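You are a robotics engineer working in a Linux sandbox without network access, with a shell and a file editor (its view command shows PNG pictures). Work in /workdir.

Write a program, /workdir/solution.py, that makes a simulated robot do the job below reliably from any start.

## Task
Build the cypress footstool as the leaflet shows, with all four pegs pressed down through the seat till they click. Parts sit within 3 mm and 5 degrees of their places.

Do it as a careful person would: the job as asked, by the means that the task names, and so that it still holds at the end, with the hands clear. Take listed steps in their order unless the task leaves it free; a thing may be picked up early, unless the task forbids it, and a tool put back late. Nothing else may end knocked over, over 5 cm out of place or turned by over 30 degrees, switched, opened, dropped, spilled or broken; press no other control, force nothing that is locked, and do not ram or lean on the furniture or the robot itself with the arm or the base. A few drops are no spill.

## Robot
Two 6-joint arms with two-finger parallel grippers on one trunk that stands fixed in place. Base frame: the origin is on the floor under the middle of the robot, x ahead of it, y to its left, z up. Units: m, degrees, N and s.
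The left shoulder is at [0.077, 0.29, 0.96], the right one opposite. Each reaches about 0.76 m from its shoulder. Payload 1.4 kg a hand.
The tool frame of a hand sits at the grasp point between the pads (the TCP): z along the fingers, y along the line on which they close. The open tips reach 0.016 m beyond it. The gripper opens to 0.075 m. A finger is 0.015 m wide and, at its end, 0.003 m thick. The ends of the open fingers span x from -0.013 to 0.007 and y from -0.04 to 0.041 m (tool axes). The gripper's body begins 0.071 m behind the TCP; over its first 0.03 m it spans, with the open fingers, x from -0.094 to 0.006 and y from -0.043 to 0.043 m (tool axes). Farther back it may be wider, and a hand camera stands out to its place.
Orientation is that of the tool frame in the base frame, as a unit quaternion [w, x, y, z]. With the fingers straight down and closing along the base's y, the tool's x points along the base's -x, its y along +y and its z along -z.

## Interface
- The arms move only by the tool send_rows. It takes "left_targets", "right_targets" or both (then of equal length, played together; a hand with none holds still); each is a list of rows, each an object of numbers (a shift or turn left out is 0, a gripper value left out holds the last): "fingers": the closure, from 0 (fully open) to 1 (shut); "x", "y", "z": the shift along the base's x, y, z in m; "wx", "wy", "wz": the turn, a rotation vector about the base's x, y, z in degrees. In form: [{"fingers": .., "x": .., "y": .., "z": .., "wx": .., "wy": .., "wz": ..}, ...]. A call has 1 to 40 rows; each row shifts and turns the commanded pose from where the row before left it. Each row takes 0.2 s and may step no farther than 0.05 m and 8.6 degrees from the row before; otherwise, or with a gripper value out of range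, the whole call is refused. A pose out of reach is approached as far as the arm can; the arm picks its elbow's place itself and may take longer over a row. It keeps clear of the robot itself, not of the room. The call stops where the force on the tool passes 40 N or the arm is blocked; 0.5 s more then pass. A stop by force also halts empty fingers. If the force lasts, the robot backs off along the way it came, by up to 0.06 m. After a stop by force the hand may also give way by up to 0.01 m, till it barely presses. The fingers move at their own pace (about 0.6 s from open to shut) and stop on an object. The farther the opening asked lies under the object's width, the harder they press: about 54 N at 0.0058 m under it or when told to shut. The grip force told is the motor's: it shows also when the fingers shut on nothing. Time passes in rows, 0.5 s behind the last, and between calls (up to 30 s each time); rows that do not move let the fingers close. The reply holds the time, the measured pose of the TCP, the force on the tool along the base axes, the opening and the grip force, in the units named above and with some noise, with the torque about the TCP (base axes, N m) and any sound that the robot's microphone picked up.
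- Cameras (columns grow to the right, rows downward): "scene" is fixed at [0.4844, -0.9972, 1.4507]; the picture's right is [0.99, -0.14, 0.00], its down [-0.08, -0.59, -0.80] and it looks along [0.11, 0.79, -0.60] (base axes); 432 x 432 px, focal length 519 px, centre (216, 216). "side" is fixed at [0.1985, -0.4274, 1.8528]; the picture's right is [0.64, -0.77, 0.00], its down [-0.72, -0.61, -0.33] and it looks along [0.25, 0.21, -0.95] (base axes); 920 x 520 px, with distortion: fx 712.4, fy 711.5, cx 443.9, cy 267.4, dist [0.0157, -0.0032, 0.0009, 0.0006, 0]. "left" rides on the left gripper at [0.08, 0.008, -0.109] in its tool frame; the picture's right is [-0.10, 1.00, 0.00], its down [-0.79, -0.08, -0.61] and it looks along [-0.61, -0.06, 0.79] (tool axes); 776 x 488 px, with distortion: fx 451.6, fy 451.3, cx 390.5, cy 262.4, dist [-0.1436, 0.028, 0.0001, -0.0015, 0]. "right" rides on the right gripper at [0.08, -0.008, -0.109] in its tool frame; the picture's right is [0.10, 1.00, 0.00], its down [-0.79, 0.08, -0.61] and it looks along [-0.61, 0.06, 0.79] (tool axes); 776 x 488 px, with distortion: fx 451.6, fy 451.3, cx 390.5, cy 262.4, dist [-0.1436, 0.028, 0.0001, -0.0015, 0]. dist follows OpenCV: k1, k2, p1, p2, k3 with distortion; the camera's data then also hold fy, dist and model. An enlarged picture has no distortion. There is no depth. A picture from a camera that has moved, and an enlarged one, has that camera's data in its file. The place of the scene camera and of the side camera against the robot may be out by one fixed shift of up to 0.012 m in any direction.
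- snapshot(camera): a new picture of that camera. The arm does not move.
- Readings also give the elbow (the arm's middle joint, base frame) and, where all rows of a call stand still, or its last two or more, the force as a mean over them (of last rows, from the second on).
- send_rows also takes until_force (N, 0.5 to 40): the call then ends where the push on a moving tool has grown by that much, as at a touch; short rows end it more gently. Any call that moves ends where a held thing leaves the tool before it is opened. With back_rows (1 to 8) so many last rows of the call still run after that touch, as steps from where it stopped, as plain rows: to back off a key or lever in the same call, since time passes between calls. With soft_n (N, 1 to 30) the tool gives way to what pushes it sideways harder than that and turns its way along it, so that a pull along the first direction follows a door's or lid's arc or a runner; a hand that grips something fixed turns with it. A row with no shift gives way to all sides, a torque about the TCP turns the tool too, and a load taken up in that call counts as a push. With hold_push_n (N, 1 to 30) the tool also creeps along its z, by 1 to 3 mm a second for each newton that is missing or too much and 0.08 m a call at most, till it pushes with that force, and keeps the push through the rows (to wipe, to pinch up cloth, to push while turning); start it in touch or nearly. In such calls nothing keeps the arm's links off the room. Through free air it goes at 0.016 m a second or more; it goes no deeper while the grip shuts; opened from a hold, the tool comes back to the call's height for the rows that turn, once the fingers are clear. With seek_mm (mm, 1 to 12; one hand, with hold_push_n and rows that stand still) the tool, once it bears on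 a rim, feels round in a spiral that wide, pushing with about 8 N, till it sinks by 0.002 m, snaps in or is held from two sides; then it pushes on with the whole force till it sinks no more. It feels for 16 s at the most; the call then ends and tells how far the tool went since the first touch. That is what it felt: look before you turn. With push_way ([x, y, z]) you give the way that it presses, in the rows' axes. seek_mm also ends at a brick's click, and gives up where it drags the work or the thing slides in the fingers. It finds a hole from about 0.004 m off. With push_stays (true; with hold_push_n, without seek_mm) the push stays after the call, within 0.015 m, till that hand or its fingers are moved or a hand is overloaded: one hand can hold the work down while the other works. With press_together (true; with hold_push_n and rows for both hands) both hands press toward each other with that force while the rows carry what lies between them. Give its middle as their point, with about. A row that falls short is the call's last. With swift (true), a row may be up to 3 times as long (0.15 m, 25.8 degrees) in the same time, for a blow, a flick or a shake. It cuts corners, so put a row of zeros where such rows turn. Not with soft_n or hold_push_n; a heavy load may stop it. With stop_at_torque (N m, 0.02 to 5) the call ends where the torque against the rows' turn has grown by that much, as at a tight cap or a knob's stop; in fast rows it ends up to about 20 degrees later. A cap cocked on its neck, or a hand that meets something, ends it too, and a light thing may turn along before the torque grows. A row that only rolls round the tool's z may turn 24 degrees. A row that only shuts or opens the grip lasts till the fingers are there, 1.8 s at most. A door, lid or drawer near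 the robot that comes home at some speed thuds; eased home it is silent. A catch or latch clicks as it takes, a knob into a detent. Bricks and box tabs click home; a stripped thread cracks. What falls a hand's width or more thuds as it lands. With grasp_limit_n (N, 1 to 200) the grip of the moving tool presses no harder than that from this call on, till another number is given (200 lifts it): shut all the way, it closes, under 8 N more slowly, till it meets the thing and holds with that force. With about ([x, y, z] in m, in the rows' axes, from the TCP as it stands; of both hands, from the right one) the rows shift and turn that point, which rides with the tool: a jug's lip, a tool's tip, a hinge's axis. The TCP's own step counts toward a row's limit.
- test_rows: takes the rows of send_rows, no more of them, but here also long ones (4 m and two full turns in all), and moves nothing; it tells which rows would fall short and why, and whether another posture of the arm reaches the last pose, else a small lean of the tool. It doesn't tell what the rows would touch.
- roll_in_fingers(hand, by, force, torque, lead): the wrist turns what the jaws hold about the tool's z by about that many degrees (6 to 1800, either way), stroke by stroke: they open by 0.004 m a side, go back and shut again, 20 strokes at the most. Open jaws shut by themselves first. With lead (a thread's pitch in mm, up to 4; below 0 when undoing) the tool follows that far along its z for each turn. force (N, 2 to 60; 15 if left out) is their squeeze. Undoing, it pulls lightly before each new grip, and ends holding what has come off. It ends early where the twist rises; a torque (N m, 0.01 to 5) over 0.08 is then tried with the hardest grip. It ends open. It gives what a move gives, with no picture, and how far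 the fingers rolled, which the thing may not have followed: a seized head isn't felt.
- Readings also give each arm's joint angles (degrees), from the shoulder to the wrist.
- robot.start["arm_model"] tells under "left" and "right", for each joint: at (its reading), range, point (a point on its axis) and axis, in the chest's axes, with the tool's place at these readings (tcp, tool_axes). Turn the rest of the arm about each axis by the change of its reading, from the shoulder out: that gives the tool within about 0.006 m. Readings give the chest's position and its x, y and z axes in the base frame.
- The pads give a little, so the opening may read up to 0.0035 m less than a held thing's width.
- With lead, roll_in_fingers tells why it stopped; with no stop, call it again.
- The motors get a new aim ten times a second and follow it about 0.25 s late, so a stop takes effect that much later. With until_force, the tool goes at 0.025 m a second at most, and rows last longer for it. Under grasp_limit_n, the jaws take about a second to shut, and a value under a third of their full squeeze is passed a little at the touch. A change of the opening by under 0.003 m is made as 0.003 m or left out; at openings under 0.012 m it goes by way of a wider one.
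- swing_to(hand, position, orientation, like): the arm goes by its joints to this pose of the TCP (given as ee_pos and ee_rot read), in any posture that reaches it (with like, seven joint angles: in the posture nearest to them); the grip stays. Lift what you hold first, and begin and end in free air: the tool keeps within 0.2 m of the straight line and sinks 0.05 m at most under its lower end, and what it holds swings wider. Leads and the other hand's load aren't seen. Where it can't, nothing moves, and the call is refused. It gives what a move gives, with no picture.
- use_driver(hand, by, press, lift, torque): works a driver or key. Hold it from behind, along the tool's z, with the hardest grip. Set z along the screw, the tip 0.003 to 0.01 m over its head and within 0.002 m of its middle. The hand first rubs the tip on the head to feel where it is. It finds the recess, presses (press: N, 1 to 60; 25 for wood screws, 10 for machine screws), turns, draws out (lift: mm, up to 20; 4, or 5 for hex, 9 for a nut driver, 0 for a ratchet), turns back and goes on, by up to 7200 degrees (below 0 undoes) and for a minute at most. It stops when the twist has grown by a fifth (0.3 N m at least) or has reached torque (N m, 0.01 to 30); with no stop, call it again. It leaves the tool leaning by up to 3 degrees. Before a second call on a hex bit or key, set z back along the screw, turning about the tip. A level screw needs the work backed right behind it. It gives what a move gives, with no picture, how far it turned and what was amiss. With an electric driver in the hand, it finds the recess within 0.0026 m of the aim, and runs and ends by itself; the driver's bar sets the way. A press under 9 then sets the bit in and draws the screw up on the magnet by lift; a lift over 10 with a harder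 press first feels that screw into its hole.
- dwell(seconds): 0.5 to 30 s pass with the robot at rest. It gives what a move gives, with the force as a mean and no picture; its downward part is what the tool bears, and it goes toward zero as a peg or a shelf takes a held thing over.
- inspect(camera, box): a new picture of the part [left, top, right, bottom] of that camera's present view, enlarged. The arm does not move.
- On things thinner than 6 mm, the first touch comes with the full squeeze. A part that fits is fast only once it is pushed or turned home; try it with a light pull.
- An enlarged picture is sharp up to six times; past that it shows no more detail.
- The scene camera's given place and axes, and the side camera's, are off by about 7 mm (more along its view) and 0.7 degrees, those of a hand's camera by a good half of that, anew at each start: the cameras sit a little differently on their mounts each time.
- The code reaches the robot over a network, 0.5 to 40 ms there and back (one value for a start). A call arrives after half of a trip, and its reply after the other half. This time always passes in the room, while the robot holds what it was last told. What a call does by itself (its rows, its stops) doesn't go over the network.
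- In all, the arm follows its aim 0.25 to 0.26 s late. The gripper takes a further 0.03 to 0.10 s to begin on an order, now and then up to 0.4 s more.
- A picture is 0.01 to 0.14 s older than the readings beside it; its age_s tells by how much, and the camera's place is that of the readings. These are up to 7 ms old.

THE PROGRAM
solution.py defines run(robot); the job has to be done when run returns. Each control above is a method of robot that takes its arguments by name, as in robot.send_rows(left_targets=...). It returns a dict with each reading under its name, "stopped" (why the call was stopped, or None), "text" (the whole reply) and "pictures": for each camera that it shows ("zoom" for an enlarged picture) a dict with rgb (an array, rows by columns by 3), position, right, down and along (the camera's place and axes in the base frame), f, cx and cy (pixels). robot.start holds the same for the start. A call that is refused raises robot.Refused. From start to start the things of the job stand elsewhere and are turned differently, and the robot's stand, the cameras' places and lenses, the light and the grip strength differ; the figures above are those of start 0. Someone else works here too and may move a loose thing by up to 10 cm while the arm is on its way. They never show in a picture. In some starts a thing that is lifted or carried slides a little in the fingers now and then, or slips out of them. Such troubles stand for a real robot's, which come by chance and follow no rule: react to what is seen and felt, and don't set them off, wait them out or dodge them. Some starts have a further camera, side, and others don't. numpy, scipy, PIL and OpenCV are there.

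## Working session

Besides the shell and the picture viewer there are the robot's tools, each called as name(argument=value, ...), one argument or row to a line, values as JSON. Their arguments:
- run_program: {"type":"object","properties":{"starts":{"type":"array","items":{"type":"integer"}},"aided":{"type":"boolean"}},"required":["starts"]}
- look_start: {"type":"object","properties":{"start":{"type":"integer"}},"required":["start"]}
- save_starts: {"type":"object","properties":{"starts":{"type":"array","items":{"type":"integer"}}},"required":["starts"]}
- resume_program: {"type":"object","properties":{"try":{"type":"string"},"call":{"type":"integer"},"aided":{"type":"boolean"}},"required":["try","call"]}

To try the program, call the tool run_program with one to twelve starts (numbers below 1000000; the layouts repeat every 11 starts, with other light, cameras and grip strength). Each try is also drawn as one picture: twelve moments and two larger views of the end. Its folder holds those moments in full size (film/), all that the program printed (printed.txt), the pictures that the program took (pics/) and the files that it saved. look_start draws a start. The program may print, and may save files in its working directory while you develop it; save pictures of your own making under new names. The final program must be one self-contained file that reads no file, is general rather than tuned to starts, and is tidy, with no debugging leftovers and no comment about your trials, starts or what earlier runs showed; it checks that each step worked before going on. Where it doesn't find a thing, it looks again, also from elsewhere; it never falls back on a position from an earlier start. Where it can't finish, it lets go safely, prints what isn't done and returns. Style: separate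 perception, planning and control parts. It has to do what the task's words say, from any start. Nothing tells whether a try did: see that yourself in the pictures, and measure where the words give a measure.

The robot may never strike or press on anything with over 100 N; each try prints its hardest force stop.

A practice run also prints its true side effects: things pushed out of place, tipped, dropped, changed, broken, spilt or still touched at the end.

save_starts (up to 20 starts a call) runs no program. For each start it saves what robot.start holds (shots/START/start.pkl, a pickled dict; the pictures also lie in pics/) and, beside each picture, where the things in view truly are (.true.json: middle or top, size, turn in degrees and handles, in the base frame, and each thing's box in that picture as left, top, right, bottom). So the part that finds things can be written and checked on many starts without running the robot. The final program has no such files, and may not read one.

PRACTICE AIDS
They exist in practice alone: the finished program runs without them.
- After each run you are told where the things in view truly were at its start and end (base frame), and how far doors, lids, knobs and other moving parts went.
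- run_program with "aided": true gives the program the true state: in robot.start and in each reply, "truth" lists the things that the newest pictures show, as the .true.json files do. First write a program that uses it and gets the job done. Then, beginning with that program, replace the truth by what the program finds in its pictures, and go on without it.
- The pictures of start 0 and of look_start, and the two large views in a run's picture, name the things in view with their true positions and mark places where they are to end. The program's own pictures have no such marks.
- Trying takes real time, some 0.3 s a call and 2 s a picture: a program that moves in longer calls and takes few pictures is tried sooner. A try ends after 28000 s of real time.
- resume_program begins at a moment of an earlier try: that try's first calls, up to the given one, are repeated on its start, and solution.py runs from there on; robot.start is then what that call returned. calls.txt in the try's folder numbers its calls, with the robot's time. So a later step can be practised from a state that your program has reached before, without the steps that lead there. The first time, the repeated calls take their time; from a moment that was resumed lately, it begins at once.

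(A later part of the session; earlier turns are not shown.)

View /workdir/view/m1.png

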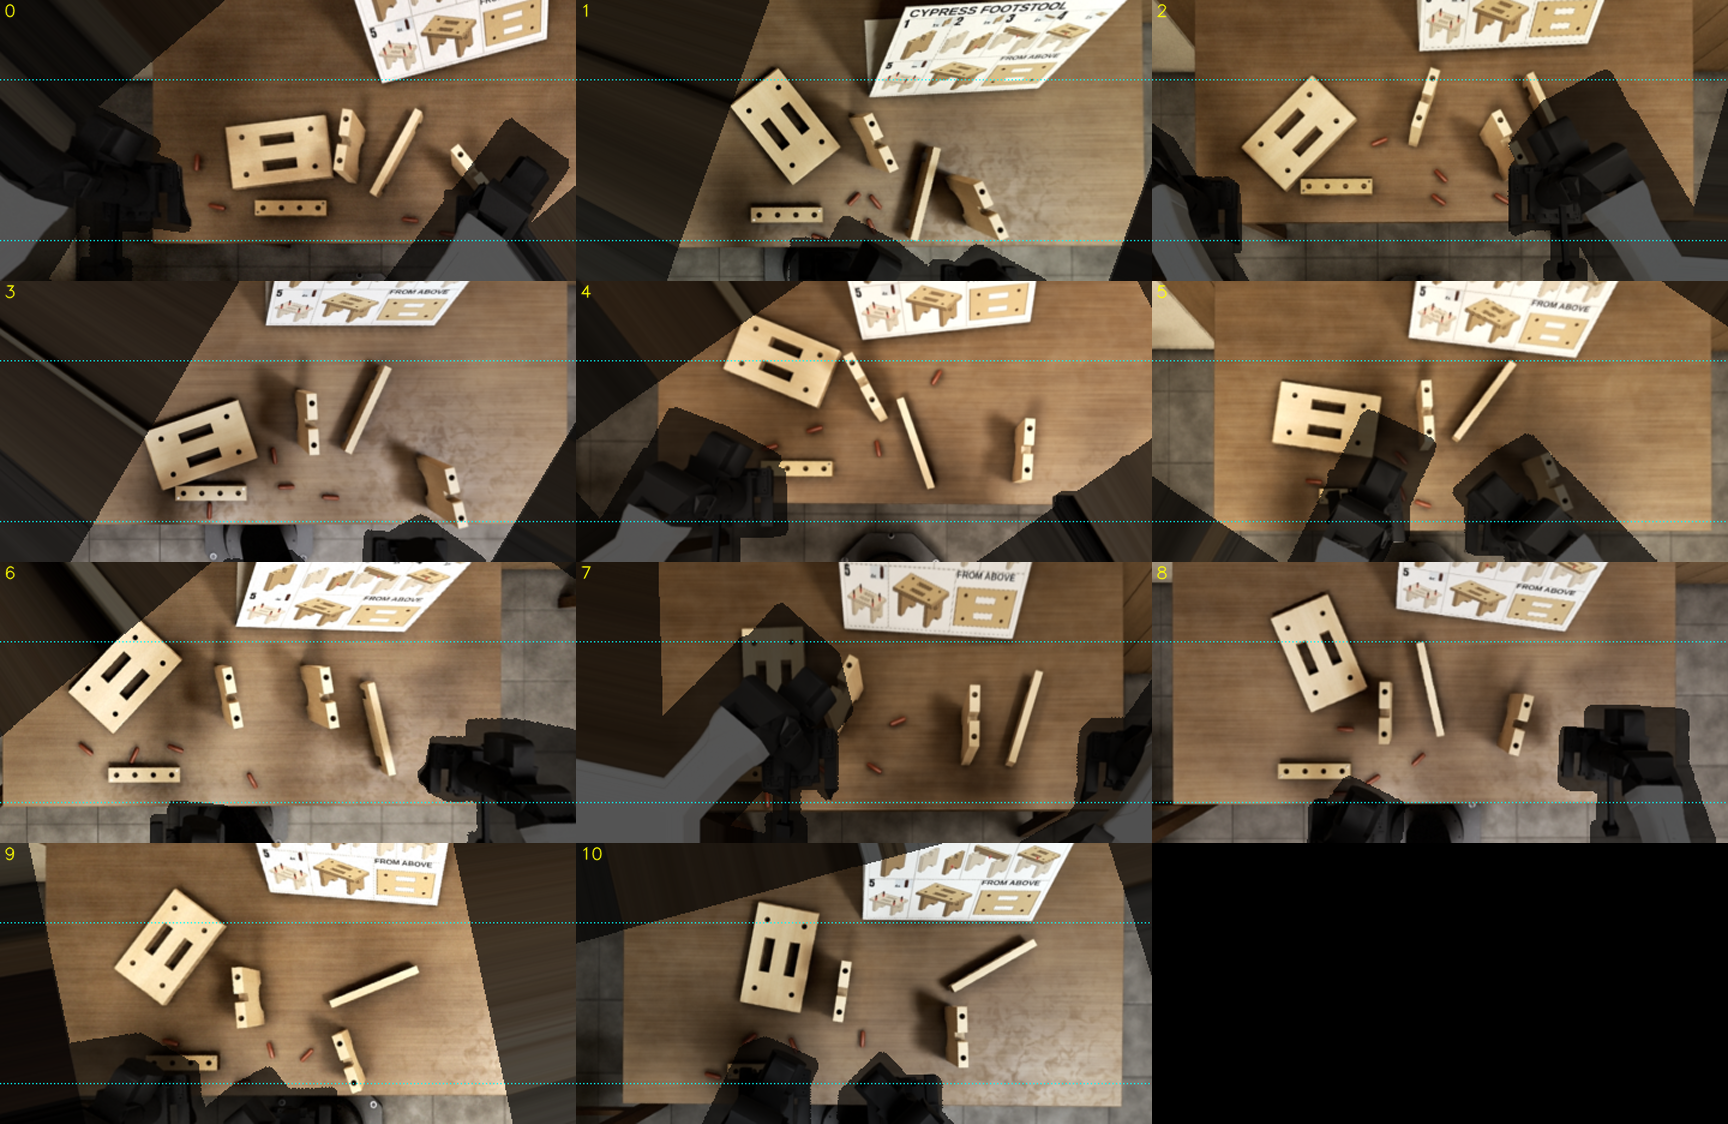

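```bash
cd /workdir && ls -la . src dev runs && wc -l src/* dev/*.py
```

```text
.:
total 44
drwxr-xr-x  9 agent agent 4096 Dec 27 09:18 .
drwxr-xr-x 22 root  root  4096 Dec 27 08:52 ..
drwxr-xr-x  3 agent agent 4096 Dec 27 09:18 dev
drwxr-xr-x  2 agent agent 4096 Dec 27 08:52 pics
drwxr-xr-x  5 agent agent 4096 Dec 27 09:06 runs
drwxr-xr-x 22 agent agent 4096 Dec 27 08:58 shots
-rw-r--r--  1 agent agent 2122 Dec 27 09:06 solution.py
drwxr-xr-x  2 agent agent 4096 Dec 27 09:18 src
drwxr-xr-x  3 agent agent 4096 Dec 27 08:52 start0
drwxr-xr-x  2 agent agent 4096 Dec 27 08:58 view

dev:
total 298856
drwxr-xr-x 3 agent agent      4096 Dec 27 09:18 .
drwxr-xr-x 9 agent agent      4096 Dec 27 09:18 ..
drwxr-xr-x 2 agent agent      4096 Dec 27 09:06 __pycache__
-rw-r--r-- 1 agent agent      2222 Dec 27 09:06 ctl0.py
-rw-r--r-- 1 agent agent      1936 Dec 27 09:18 det1.py
-rw-r--r-- 1 agent agent      2873 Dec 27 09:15 fing.py
-rw-r--r-- 1 agent agent      2723 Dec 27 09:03 kin.py
-rw-r--r-- 1 agent agent      1109 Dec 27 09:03 kin0.py
-rw-r--r-- 1 agent agent      1098 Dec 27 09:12 lib.py
-rw-r--r-- 1 agent agent 152957728 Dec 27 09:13 meas.pkl
-rw-r--r-- 1 agent agent      2131 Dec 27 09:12 meas.py
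-rw-r--r-- 1 agent agent 153010808 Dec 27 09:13 meas2.pkl
-rw-r--r-- 1 agent agent      2484 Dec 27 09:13 meas2.py
-rw-r--r-- 1 agent agent       527 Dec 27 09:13 meas3.py
-rw-r--r-- 1 agent agent       591 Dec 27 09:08 mosaic.py

runs:
total 20
drwxr-xr-x 5 agent agent 4096 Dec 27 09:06 .
drwxr-xr-x 9 agent agent 4096 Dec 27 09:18 ..
drwxr-xr-x 4 agent agent 4096 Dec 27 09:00 002_start0
drwxr-xr-x 4 agent agent 4096 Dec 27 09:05 003_start0
drwxr-xr-x 4 agent agent 4096 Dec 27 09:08 004_start0

src:
total 56
drwxr-xr-x 2 agent agent  4096 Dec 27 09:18 .
drwxr-xr-x 9 agent agent  4096 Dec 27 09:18 ..
-rw-r--r-- 1 agent agent  2644 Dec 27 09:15 a_base.py
-rw-r--r-- 1 agent agent  8073 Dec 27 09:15 b_parts.py
-rw-r--r-- 1 agent agent  6475 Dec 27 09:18 c_arm.py
-rw-r--r-- 1 agent agent 18953 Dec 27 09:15 d_fit.py
-rw-r--r-- 1 agent agent  4446 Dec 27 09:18 e_find.py
  101 src/a_base.py
  158 src/b_parts.py
  136 src/c_arm.py
  386 src/d_fit.py
   84 src/e_find.py
   38 dev/ctl0.py
   33 dev/det1.py
   49 dev/fing.py
   51 dev/kin.py
   20 dev/kin0.py
   19 dev/lib.py
   31 dev/meas.py
   47 dev/meas2.py
    7 dev/meas3.py
    9 dev/mosaic.py
 1169 total
```

```bash
cd /workdir && cat src/a_base.py src/b_parts.py src/c_arm.py
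```

```text
"""Builds the cypress footstool: two legs, the rail, the seat and four pegs."""

import math
from dataclasses import dataclass, field
from functools import cached_property

import cv2
import numpy as np
from scipy.spatial.transform import Rotation

# ======================================================================================
# Geometry. Poses are 4 x 4 matrices in the base frame; lengths in m, angles in degrees.
# ======================================================================================

X, Y, Z = np.eye(3)


def turn(axis, degrees):
    """The rotation matrix about a unit axis."""
    return cv2.Rodrigues(np.asarray(axis, float) * math.radians(degrees))[0]


def pose(rotation=None, position=(0, 0, 0)):
    result = np.eye(4)
    if rotation is not None:
        result[:3, :3] = rotation
    result[:3, 3] = position
    return result


def shift(x=0.0, y=0.0, z=0.0):
    return pose(None, (x, y, z))


def upright(x, y, z, yaw):
    return pose(turn(Z, yaw), (x, y, z))


def inverse(frame):
    return pose(frame[:3, :3].T, -frame[:3, :3].T @ frame[:3, 3])


def carry(frame, points):
    """Takes points from a frame into its parent."""
    return np.asarray(points, float) @ frame[:3, :3].T + frame[:3, 3]


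def rotation_vector(rotation):
    """Axis times angle, in radians."""
    return Rotation.from_matrix(rotation[:3, :3]).as_rotvec()


def difference(start, end):
    """The shift (m) and turn (degrees) from one pose to another, along the base axes."""
    return end[:3, 3] - start[:3, 3], np.degrees(rotation_vector(end[:3, :3] @ start[:3, :3].T))


def distance(start, end):
    step, spin = difference(start, end)
    return norm(step), norm(spin)


def between(start, end, share):
    step, spin = difference(start, end)
    return pose(turn(spin, share) @ start[:3, :3], start[:3, 3] + share * step)


def norm(vector):
    return float(np.linalg.norm(vector))


def unit(vectors):
    vectors = np.asarray(vectors, float)
    return vectors / np.maximum(np.linalg.norm(vectors, axis=-1, keepdims=True), 1e-12)


def heading(vector):
    return math.degrees(math.atan2(vector[1], vector[0]))


def yaw_of(frame):
    return heading(frame[:3, 0])


def wrap(degrees, period=360.0):
    return (degrees + period / 2) % period - period / 2


def angle_between(first, second):
    return math.degrees(math.acos(np.clip(unit(first) @ unit(second), -1, 1)))


def aligning(first, second):
    """The smallest rotation that takes one direction to another."""
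    return turn(unit(np.cross(first, second)), angle_between(first, second))


def skew(vector):
    return np.cross(np.eye(3), vector)


# ======================================================================================
# The kit. A part's origin is the middle of its underside (a peg's: its middle), z is up,
# and x runs along the finished stool.
# ======================================================================================

TABLE = 0.74

LEG_THICK, LEG_WIDE, LEG_HIGH = 0.022, 0.135, 0.132
LEG_NOTCH, LEG_NOTCH_DEEP, LEG_BEVEL = 0.0192, 0.0295, 0.002
ARCH_WIDE, ARCH_HIGH = 0.068, 0.026
RAIL_LONG, RAIL_THICK, RAIL_HIGH = 0.228, 0.018, 0.0445
RAIL_NOTCH, RAIL_NOTCH_DEEP, RAIL_BEVEL, RAIL_CLIP = 0.0235, 0.0205, 0.002, (0.008, 0.012)
SEAT_LONG, SEAT_WIDE, SEAT_THICK, SEAT_BEVEL = 0.25, 0.15, 0.022, 0.004
GROOVE_WIDE, GROOVE_DEEP, GROOVE_BEVEL = 0.0235, 0.004, 0.0025
SLOT_LONG, SLOT_INNER, SLOT_OUTER = 0.084, 0.018, 0.044
LEG_SPAN, HOLE_SPAN, LEG_HOLE, SEAT_HOLE = 0.17, 0.092, 0.013, 0.0135
BLOCK_LONG, BLOCK_WIDE, BLOCK_HIGH, BLOCK_PITCH, BLOCK_HOLE = 0.175, 0.036, 0.02, 0.045, 0.0134
PEG_LONG, PEG_THICK, PEG_BEVEL = 0.04, 0.012, (0.0022, 0.003)

SAMPLE_STEP = 0.004
NO_SLIVER = 0.05
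CONTACT_SHADE = 0.0007  # a standing part's lower edge shows this much above its underside


class Shape:
    """Boxes for the bulk of a thing."""

    channel = "grey"

    def __init__(self, boxes):
        self.boxes = np.array(boxes, float)
        self.low, self.high = self.boxes[:, 0].min(0), self.boxes[:, 1].max(0)
        self.middle = (self.low + self.high) / 2
        self.radius = norm(self.high - self.low) / 2


class Board(Shape):
    """A wooden part: points along its sharp edges, with the two faces that meet there."""

    def __init__(self, boxes, edges):
        super().__init__(boxes)
        self.points, self.tangents, self.normals, self.across = (np.concatenate(column) for column in zip(*edges))
        self.points[:, 2] = np.maximum(self.points[:, 2], CONTACT_SHADE)


class Peg(Shape):
    """A bevelled cylinder along z, told from its surroundings by its red."""

    channel = "red"

    def __init__(self):
        radius, end = PEG_THICK / 2, PEG_LONG / 2
        super().__init__([[(-radius, -radius, -end), (radius, radius, end)]])
        rings = [(radius - PEG_BEVEL[0], end), (radius, end - PEG_BEVEL[1])]
        angles = np.arange(32) * np.pi / 16
        self.corners = np.array([(r * math.cos(a), r * math.sin(a), side * z) for r, z in rings for side in (-1, 1) for a in angles])

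    def outline(self, eye):
        """Points of the outline as seen from the eye, its direction there and the way to its redder side."""
        ahead = unit(-eye)
        first = unit(np.cross(ahead, X if abs(ahead[0]) < 0.7 else Y))
        rays = self.corners - eye
        flat = np.c_[rays @ first, rays @ np.cross(ahead, first)] / (rays @ ahead)[:, None]
        order = cv2.convexHull((flat * 1e3).astype(np.float32), returnPoints=False).ravel()
        order = np.r_[order, order[0]]
        walked = np.r_[0, np.cumsum(np.linalg.norm(np.diff(flat[order], axis=0), axis=1))]
        stops = (np.arange(40) + 0.5) / 40 * walked[-1]
        here, beyond = (np.stack([np.interp(s, walked, c) for c in self.corners[order].T], 1) for s in (stops, stops + 1e-5))
        return here, unit(beyond - here), -here


def straight_edge(start, end, normals, across):
    """Samples of one edge; across holds, for each face, the way over it to its far side."""
    start, end = np.array(start, float), np.array(end, float)
    margin = 0.001 * unit(end - start)
    count = max(1, round(norm(end - start) / SAMPLE_STEP))
    shares = ((np.arange(count) + 0.5) / count)[:, None]
    points = start + margin + shares * (end - start - 2 * margin)
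    return points, np.tile(unit(end - start), (count, 1)), np.tile(normals, (count, 1, 1)), np.tile(across, (count, 1, 1))


def prism_edges(half_outline, sideways, depth):
    """The edges of a board whose outline (sideways, z) is mirrored from its right half, listed upward."""
    outline = list(half_outline) + [(-u, z) for u, z in reversed(half_outline) if u > 0]
    corners = [u * sideways + z * Z for u, z in outline]
    front = np.cross(sideways, Z)
    edges = []
    for before, corner, after in zip(corners[-1:] + corners, corners, corners[1:] + corners[:1]):
        out, out_before = unit(np.cross(after - corner, front)), unit(np.cross(corner - before, front))
        if norm(after - corner) > 0.005:
            for side in (front, -front):
                offset = side * depth / 2
                edges.append(straight_edge(corner + offset, after + offset, [out, side], [-side * depth, -out * 0.02]))
        if np.cross(out_before, out) @ front > 0.5:
            offset = front * depth / 2
            edges.append(straight_edge(corner - offset, corner + offset, [out_before, out], [before - corner, after - corner]))
    return edges


def hole_edge(x, y, z, width, count=14):
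    angles = np.arange(count) * 2 * np.pi / count
    out = np.stack([np.cos(angles), np.sin(angles), np.zeros(count)], 1)
    up = np.tile(Z, (count, 1))
    return [x, y, z] + out * width / 2, np.cross(up, out), np.stack([up, -out], 1), np.stack([out, -up], 1) * NO_SLIVER


def make_leg():
    side, notch, floor, arch = LEG_WIDE / 2, LEG_NOTCH / 2, LEG_HIGH - LEG_NOTCH_DEEP, ARCH_WIDE / 2
    outline = [(arch * math.sin(a), ARCH_HIGH * math.cos(a)) for a in np.linspace(0, np.pi / 2, 6)]
    outline += [(side, 0), (side, LEG_HIGH), (notch + LEG_BEVEL, LEG_HIGH), (notch, LEG_HIGH - LEG_BEVEL), (notch, floor)]
    edges = prism_edges(outline, Y, LEG_THICK) + [hole_edge(0, s * HOLE_SPAN / 2, LEG_HIGH, LEG_HOLE) for s in (-1, 1)]
    x = LEG_THICK / 2
    boxes = [[(-x, -side, 0), (x, -notch, LEG_HIGH)], [(-x, notch, 0), (x, side, LEG_HIGH)], [(-x, -side, 0), (x, side, floor)]]
    return Board(boxes, edges)


def make_rail():
    end, inner, outer = RAIL_LONG / 2, (LEG_SPAN - RAIL_NOTCH) / 2, (LEG_SPAN + RAIL_NOTCH) / 2
    outline = [(inner - RAIL_BEVEL, 0), (inner, RAIL_BEVEL), (inner, RAIL_NOTCH_DEEP), (outer, RAIL_NOTCH_DEEP),
               (outer, RAIL_BEVEL), (outer + RAIL_BEVEL, 0), (end - RAIL_CLIP[0], 0), (end, RAIL_CLIP[1]), (end, RAIL_HIGH)]
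    y = RAIL_THICK / 2
    spans = [(-end, end, RAIL_NOTCH_DEEP), (-inner, inner, 0), (-end, -outer, 0), (outer, end, 0)]
    return Board([[(a, -y, z), (b, y, RAIL_HIGH)] for a, b, z in spans], prism_edges(outline, X, RAIL_THICK))


def seat_holes():
    return [np.array([a * LEG_SPAN / 2, b * HOLE_SPAN / 2, SEAT_THICK]) for a in (-1, 1) for b in (-1, 1)]


def make_seat():
    end, inner, outer = SEAT_LONG / 2, (LEG_SPAN - GROOVE_WIDE) / 2, (LEG_SPAN + GROOVE_WIDE) / 2
    outline = [(inner - GROOVE_BEVEL, 0), (inner, GROOVE_BEVEL), (inner, GROOVE_DEEP), (outer, GROOVE_DEEP),
               (outer, GROOVE_BEVEL), (outer + GROOVE_BEVEL, 0), (end, 0), (end, SEAT_THICK - SEAT_BEVEL),
               (end - SEAT_BEVEL, SEAT_THICK)]
    edges = prism_edges(outline, X, SEAT_WIDE) + [hole_edge(*hole, SEAT_HOLE) for hole in seat_holes()]
    for side in (-1, 1):
        near, far = sorted((side * SLOT_INNER, side * SLOT_OUTER))
        x = SLOT_LONG / 2
        corners = np.array([(-x, near, SEAT_THICK), (x, near, SEAT_THICK), (x, far, SEAT_THICK), (-x, far, SEAT_THICK)])
        for corner, after in zip(corners, np.roll(corners, -1, 0)):
            out = unit(np.cross(after - corner, Z))
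            edges.append(straight_edge(corner, after, [Z, -out], [out * NO_SLIVER, -Z * NO_SLIVER]))
    x, y = SLOT_LONG / 2, SEAT_WIDE / 2
    spans = [(-end, -y, -x, y), (x, -y, end, y), (-end, -y, end, -SLOT_OUTER), (-end, SLOT_OUTER, end, y),
             (-end, -SLOT_INNER, end, SLOT_INNER)]
    return Board([[(a, b, 0), (c, d, SEAT_THICK)] for a, b, c, d in spans], edges)


def make_block():
    x, y = BLOCK_LONG / 2, BLOCK_WIDE / 2
    edges = prism_edges([(x, 0), (x, BLOCK_HIGH)], X, BLOCK_WIDE)
    edges += [hole_edge((k - 1.5) * BLOCK_PITCH, 0, BLOCK_HIGH, BLOCK_HOLE) for k in range(4)]
    return Board([[(-x, -y, 0), (x, y, BLOCK_HIGH)]], edges)


LEG, RAIL, SEAT, BLOCK, PEG = make_leg(), make_rail(), make_seat(), make_block(), Peg()


# ======================================================================================
# The robot. Joint angles: swing, shoulder, elbow, wrist pitch, wrist yaw, roll; all zero
# with the upper arm upright and forearm and tool pointing ahead.
# ======================================================================================

SIDES = {"left": 1, "right": -1}
SWING_AXIS, SHOULDER_OUT, SHOULDER_HIGH = (0.06, 0.3), 0.02, 0.96
UPPER_ARM, FOREARM, WRIST = 0.264, (0.245, 0.06), 0.074
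FLANGE = pose(turn(Y, 90), (0.1663, 0, -0.044))
JOINT_LOW = np.array([-130, -80, -66, -88, -88, -118])
JOINT_HIGH = np.array([130, 110, 85, 88, 88, 118])
JOINT_AXES = (2, 1, 1, 1, 2, 0)
FULL_OPENING, FINGER_REACH = 0.075, 0.016


def turns(axis, radians):
    """Poses that turn about x, y or z (0, 1, 2), for an array of angles."""
    result = np.zeros(np.shape(radians) + (4, 4))
    a, b = (axis + 1) % 3, (axis + 2) % 3
    result[..., axis, axis] = result[..., 3, 3] = 1
    result[..., a, a] = result[..., b, b] = np.cos(radians)
    result[..., b, a] = np.sin(radians)
    result[..., a, b] = -np.sin(radians)
    return result


def link_poses(hand, joints):
    """The poses of the six links and of the tool."""
    offsets = [(SWING_AXIS[0], SIDES[hand] * SWING_AXIS[1], SHOULDER_HIGH), (SHOULDER_OUT, 0, 0), (0, 0, UPPER_ARM),
               (FOREARM[0], 0, FOREARM[1]), (WRIST, 0, 0), (0, 0, 0)]
    links = [np.eye(4)]
    for k, offset in enumerate(offsets):
        links.append(links[-1] @ shift(*offset) @ turns(JOINT_AXES[k], np.radians(joints[..., k])))
    return links[1:] + [links[-1] @ FLANGE]


def tool_pose(hand, joints):
    return link_poses(hand, joints)[-1]


def solve_joints(hand, tools):
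    """The joint angles for tool poses; NaN where they are too far off."""
    flange = tools @ inverse(FLANGE)
    x, y, z = np.moveaxis(flange[..., :3, 3] - [SWING_AXIS[0], SIDES[hand] * SWING_AXIS[1], SHOULDER_HIGH], -1, 0)
    swing = np.arctan2(y, x)
    flange = turns(2, -swing) @ flange
    yaw = np.arcsin(flange[..., 1, 0].clip(-1, 1))
    pitch = np.arctan2(-flange[..., 2, 0], flange[..., 0, 0])
    out, up = np.hypot(x, y) - SHOULDER_OUT - WRIST * np.cos(pitch), z + WRIST * np.sin(pitch)
    forearm = math.hypot(*FOREARM)
    cosine = (out ** 2 + up ** 2 - UPPER_ARM ** 2 - forearm ** 2) / (2 * UPPER_ARM * forearm)
    bend = np.arccos(np.where(np.abs(cosine) <= 1, cosine, np.nan))
    shoulder = np.arctan2(out, up) - np.arctan2(forearm * np.sin(bend), UPPER_ARM + forearm * np.cos(bend))
    elbow = bend - math.atan2(*FOREARM)
    rest = turns(2, -yaw) @ turns(1, -pitch) @ flange
    roll = np.arctan2(rest[..., 2, 1], rest[..., 1, 1])
    return np.degrees(np.stack([swing, shoulder, elbow, pitch - shoulder - elbow, yaw, roll], -1))


def joint_room(joints):
    """Degrees left to the nearest end of a joint's range."""
    return np.nan_to_num(np.minimum(joints - JOINT_LOW, JOINT_HIGH - joints).min(-1), nan=-90)


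def joint_slopes(hand, joints):
    """How the tool shifts and turns per radian of each joint."""
    *links, tool = link_poses(hand, joints)
    axes = np.array([link[:3, k] for link, k in zip(links, JOINT_AXES)])
    return np.hstack([np.cross(axes, [tool[:3, 3] - link[:3, 3] for link in links]), axes]).T


def pointing(facing, lean=0.0, roll=0.0):
    """A tool rotation: fingers down, camera looking along the heading, fingers leaning that way and to its left."""
    return turn(Z, facing) @ turn(X, roll) @ turn(Y, -lean) @ np.diag([-1.0, 1, -1])


def lump(low_end, high_end):
    """Eight corners from two rectangles (x from, x to, y from, y to, z)."""
    return np.array([[[(end[i], end[j], end[4]) for j in (2, 3)] for i in (0, 1)] for end in (low_end, high_end)], float)


def box_lump(low, high):
    return lump(*[(low[0], high[0], low[1], high[1], z) for z in (low[2], high[2])])


def lump_points(lumps, spacing):
    """Points spread over the skin of some lumps."""
    points = []
    for corners in lumps:
        shares = [np.linspace(0, 1, int(np.linalg.norm(np.diff(corners, axis=k), axis=-1).max() / spacing) + 2) for k in range(3)]
        a, b, c = (grid.ravel() for grid in np.meshgrid(*shares))
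        skin = (a % 1 == 0) | (b % 1 == 0) | (c % 1 == 0)
        points.append(np.einsum("in,jn,kn,ijkd->nd", [1 - a, a], [1 - b, b], [1 - c, c], corners)[skin])
    return np.unique(np.vstack(points).round(4), axis=0)


def finger_lumps(opening):
    cuts = [(-0.008, 0.007, 0.003, FINGER_REACH), (-0.029, 0.008, 0.0065, -0.012), (-0.058, 0.008, 0.02, -0.045)]
    ends = [(back, front, opening / 2 - 0.0005, opening / 2 + thick, z) for back, front, thick, z in cuts]
    return [lump(a, b) * [1, side, 1] for a, b in zip(ends, ends[1:]) for side in (-1, 1)]


def palm_lumps(opening):
    """The fingers' roots and slides, and the gripper's body."""
    inner, outer = opening / 2, opening / 2 + 0.023
    root = lump((-0.058, 0.008, inner, outer, -0.045), (-0.096, 0.008, inner, outer, -0.055))
    wide = max(outer, 0.043)
    return [root, root * [1, -1, 1], box_lump((-0.096, -wide, -0.09), (0.008, wide, -0.062))]


MOTOR_LUMPS = [box_lump((-0.074, -0.03, -0.2), (-0.014, 0.03, -0.09))]
CAMERA_LUMPS = [box_lump((-0.014, -0.012, -0.13), (0.08, 0.012, -0.118)), box_lump((0.078, -0.02, -0.14), (0.108, 0.02, -0.107))]
ARM_LUMPS = {1: box_lump((-0.04, -0.05, 0), (0.04, 0.05, 0.3)), 2: box_lump((-0.03, -0.04, 0.01), (0.28, 0.04, 0.1)),
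             3: box_lump((-0.03, -0.04, -0.035), (0.105, 0.04, 0.095))}


class Fingers(Shape):
    """The dark outline that a hand's camera sees of its own open fingers."""

    # Each edge: start, end (y counted from the finger's inner face), samples, and the way out of the finger.
    EDGES = [((8.1, 22.0, -51.3), (7.5, 6.4, -12.3), 12, (0, 10, 0)), ((7.5, 6.4, -12.3), (7.1, 2.1, 13.9), 9, (0, 10, 0)),
             ((4.1, -0.7, 15.3), (-6.9, -0.6, 14.7), 5, (0, 0, 10)), ((-6.8, -1.2, 12.1), (-38.9, 0.6, -24.9), 14, (-10, 0, 8))]

    def __init__(self, opening):
        super().__init__(np.zeros((1, 2, 3)))
        rows = []
        for start, end, count, out in self.EDGES:
            way = np.subtract(end, start)
            rows += [np.array([start + share * way + Y * opening * 500, way, out]) / 1000 * [1, side, 1]
                     for share in np.linspace(0.1, 0.9, count) for side in (-1, 1)]
        self.rows = np.array(rows)

    def outline(self, eye):
        return self.rows[:, 0], unit(self.rows[:, 1]), self.rows[:, 2]
```

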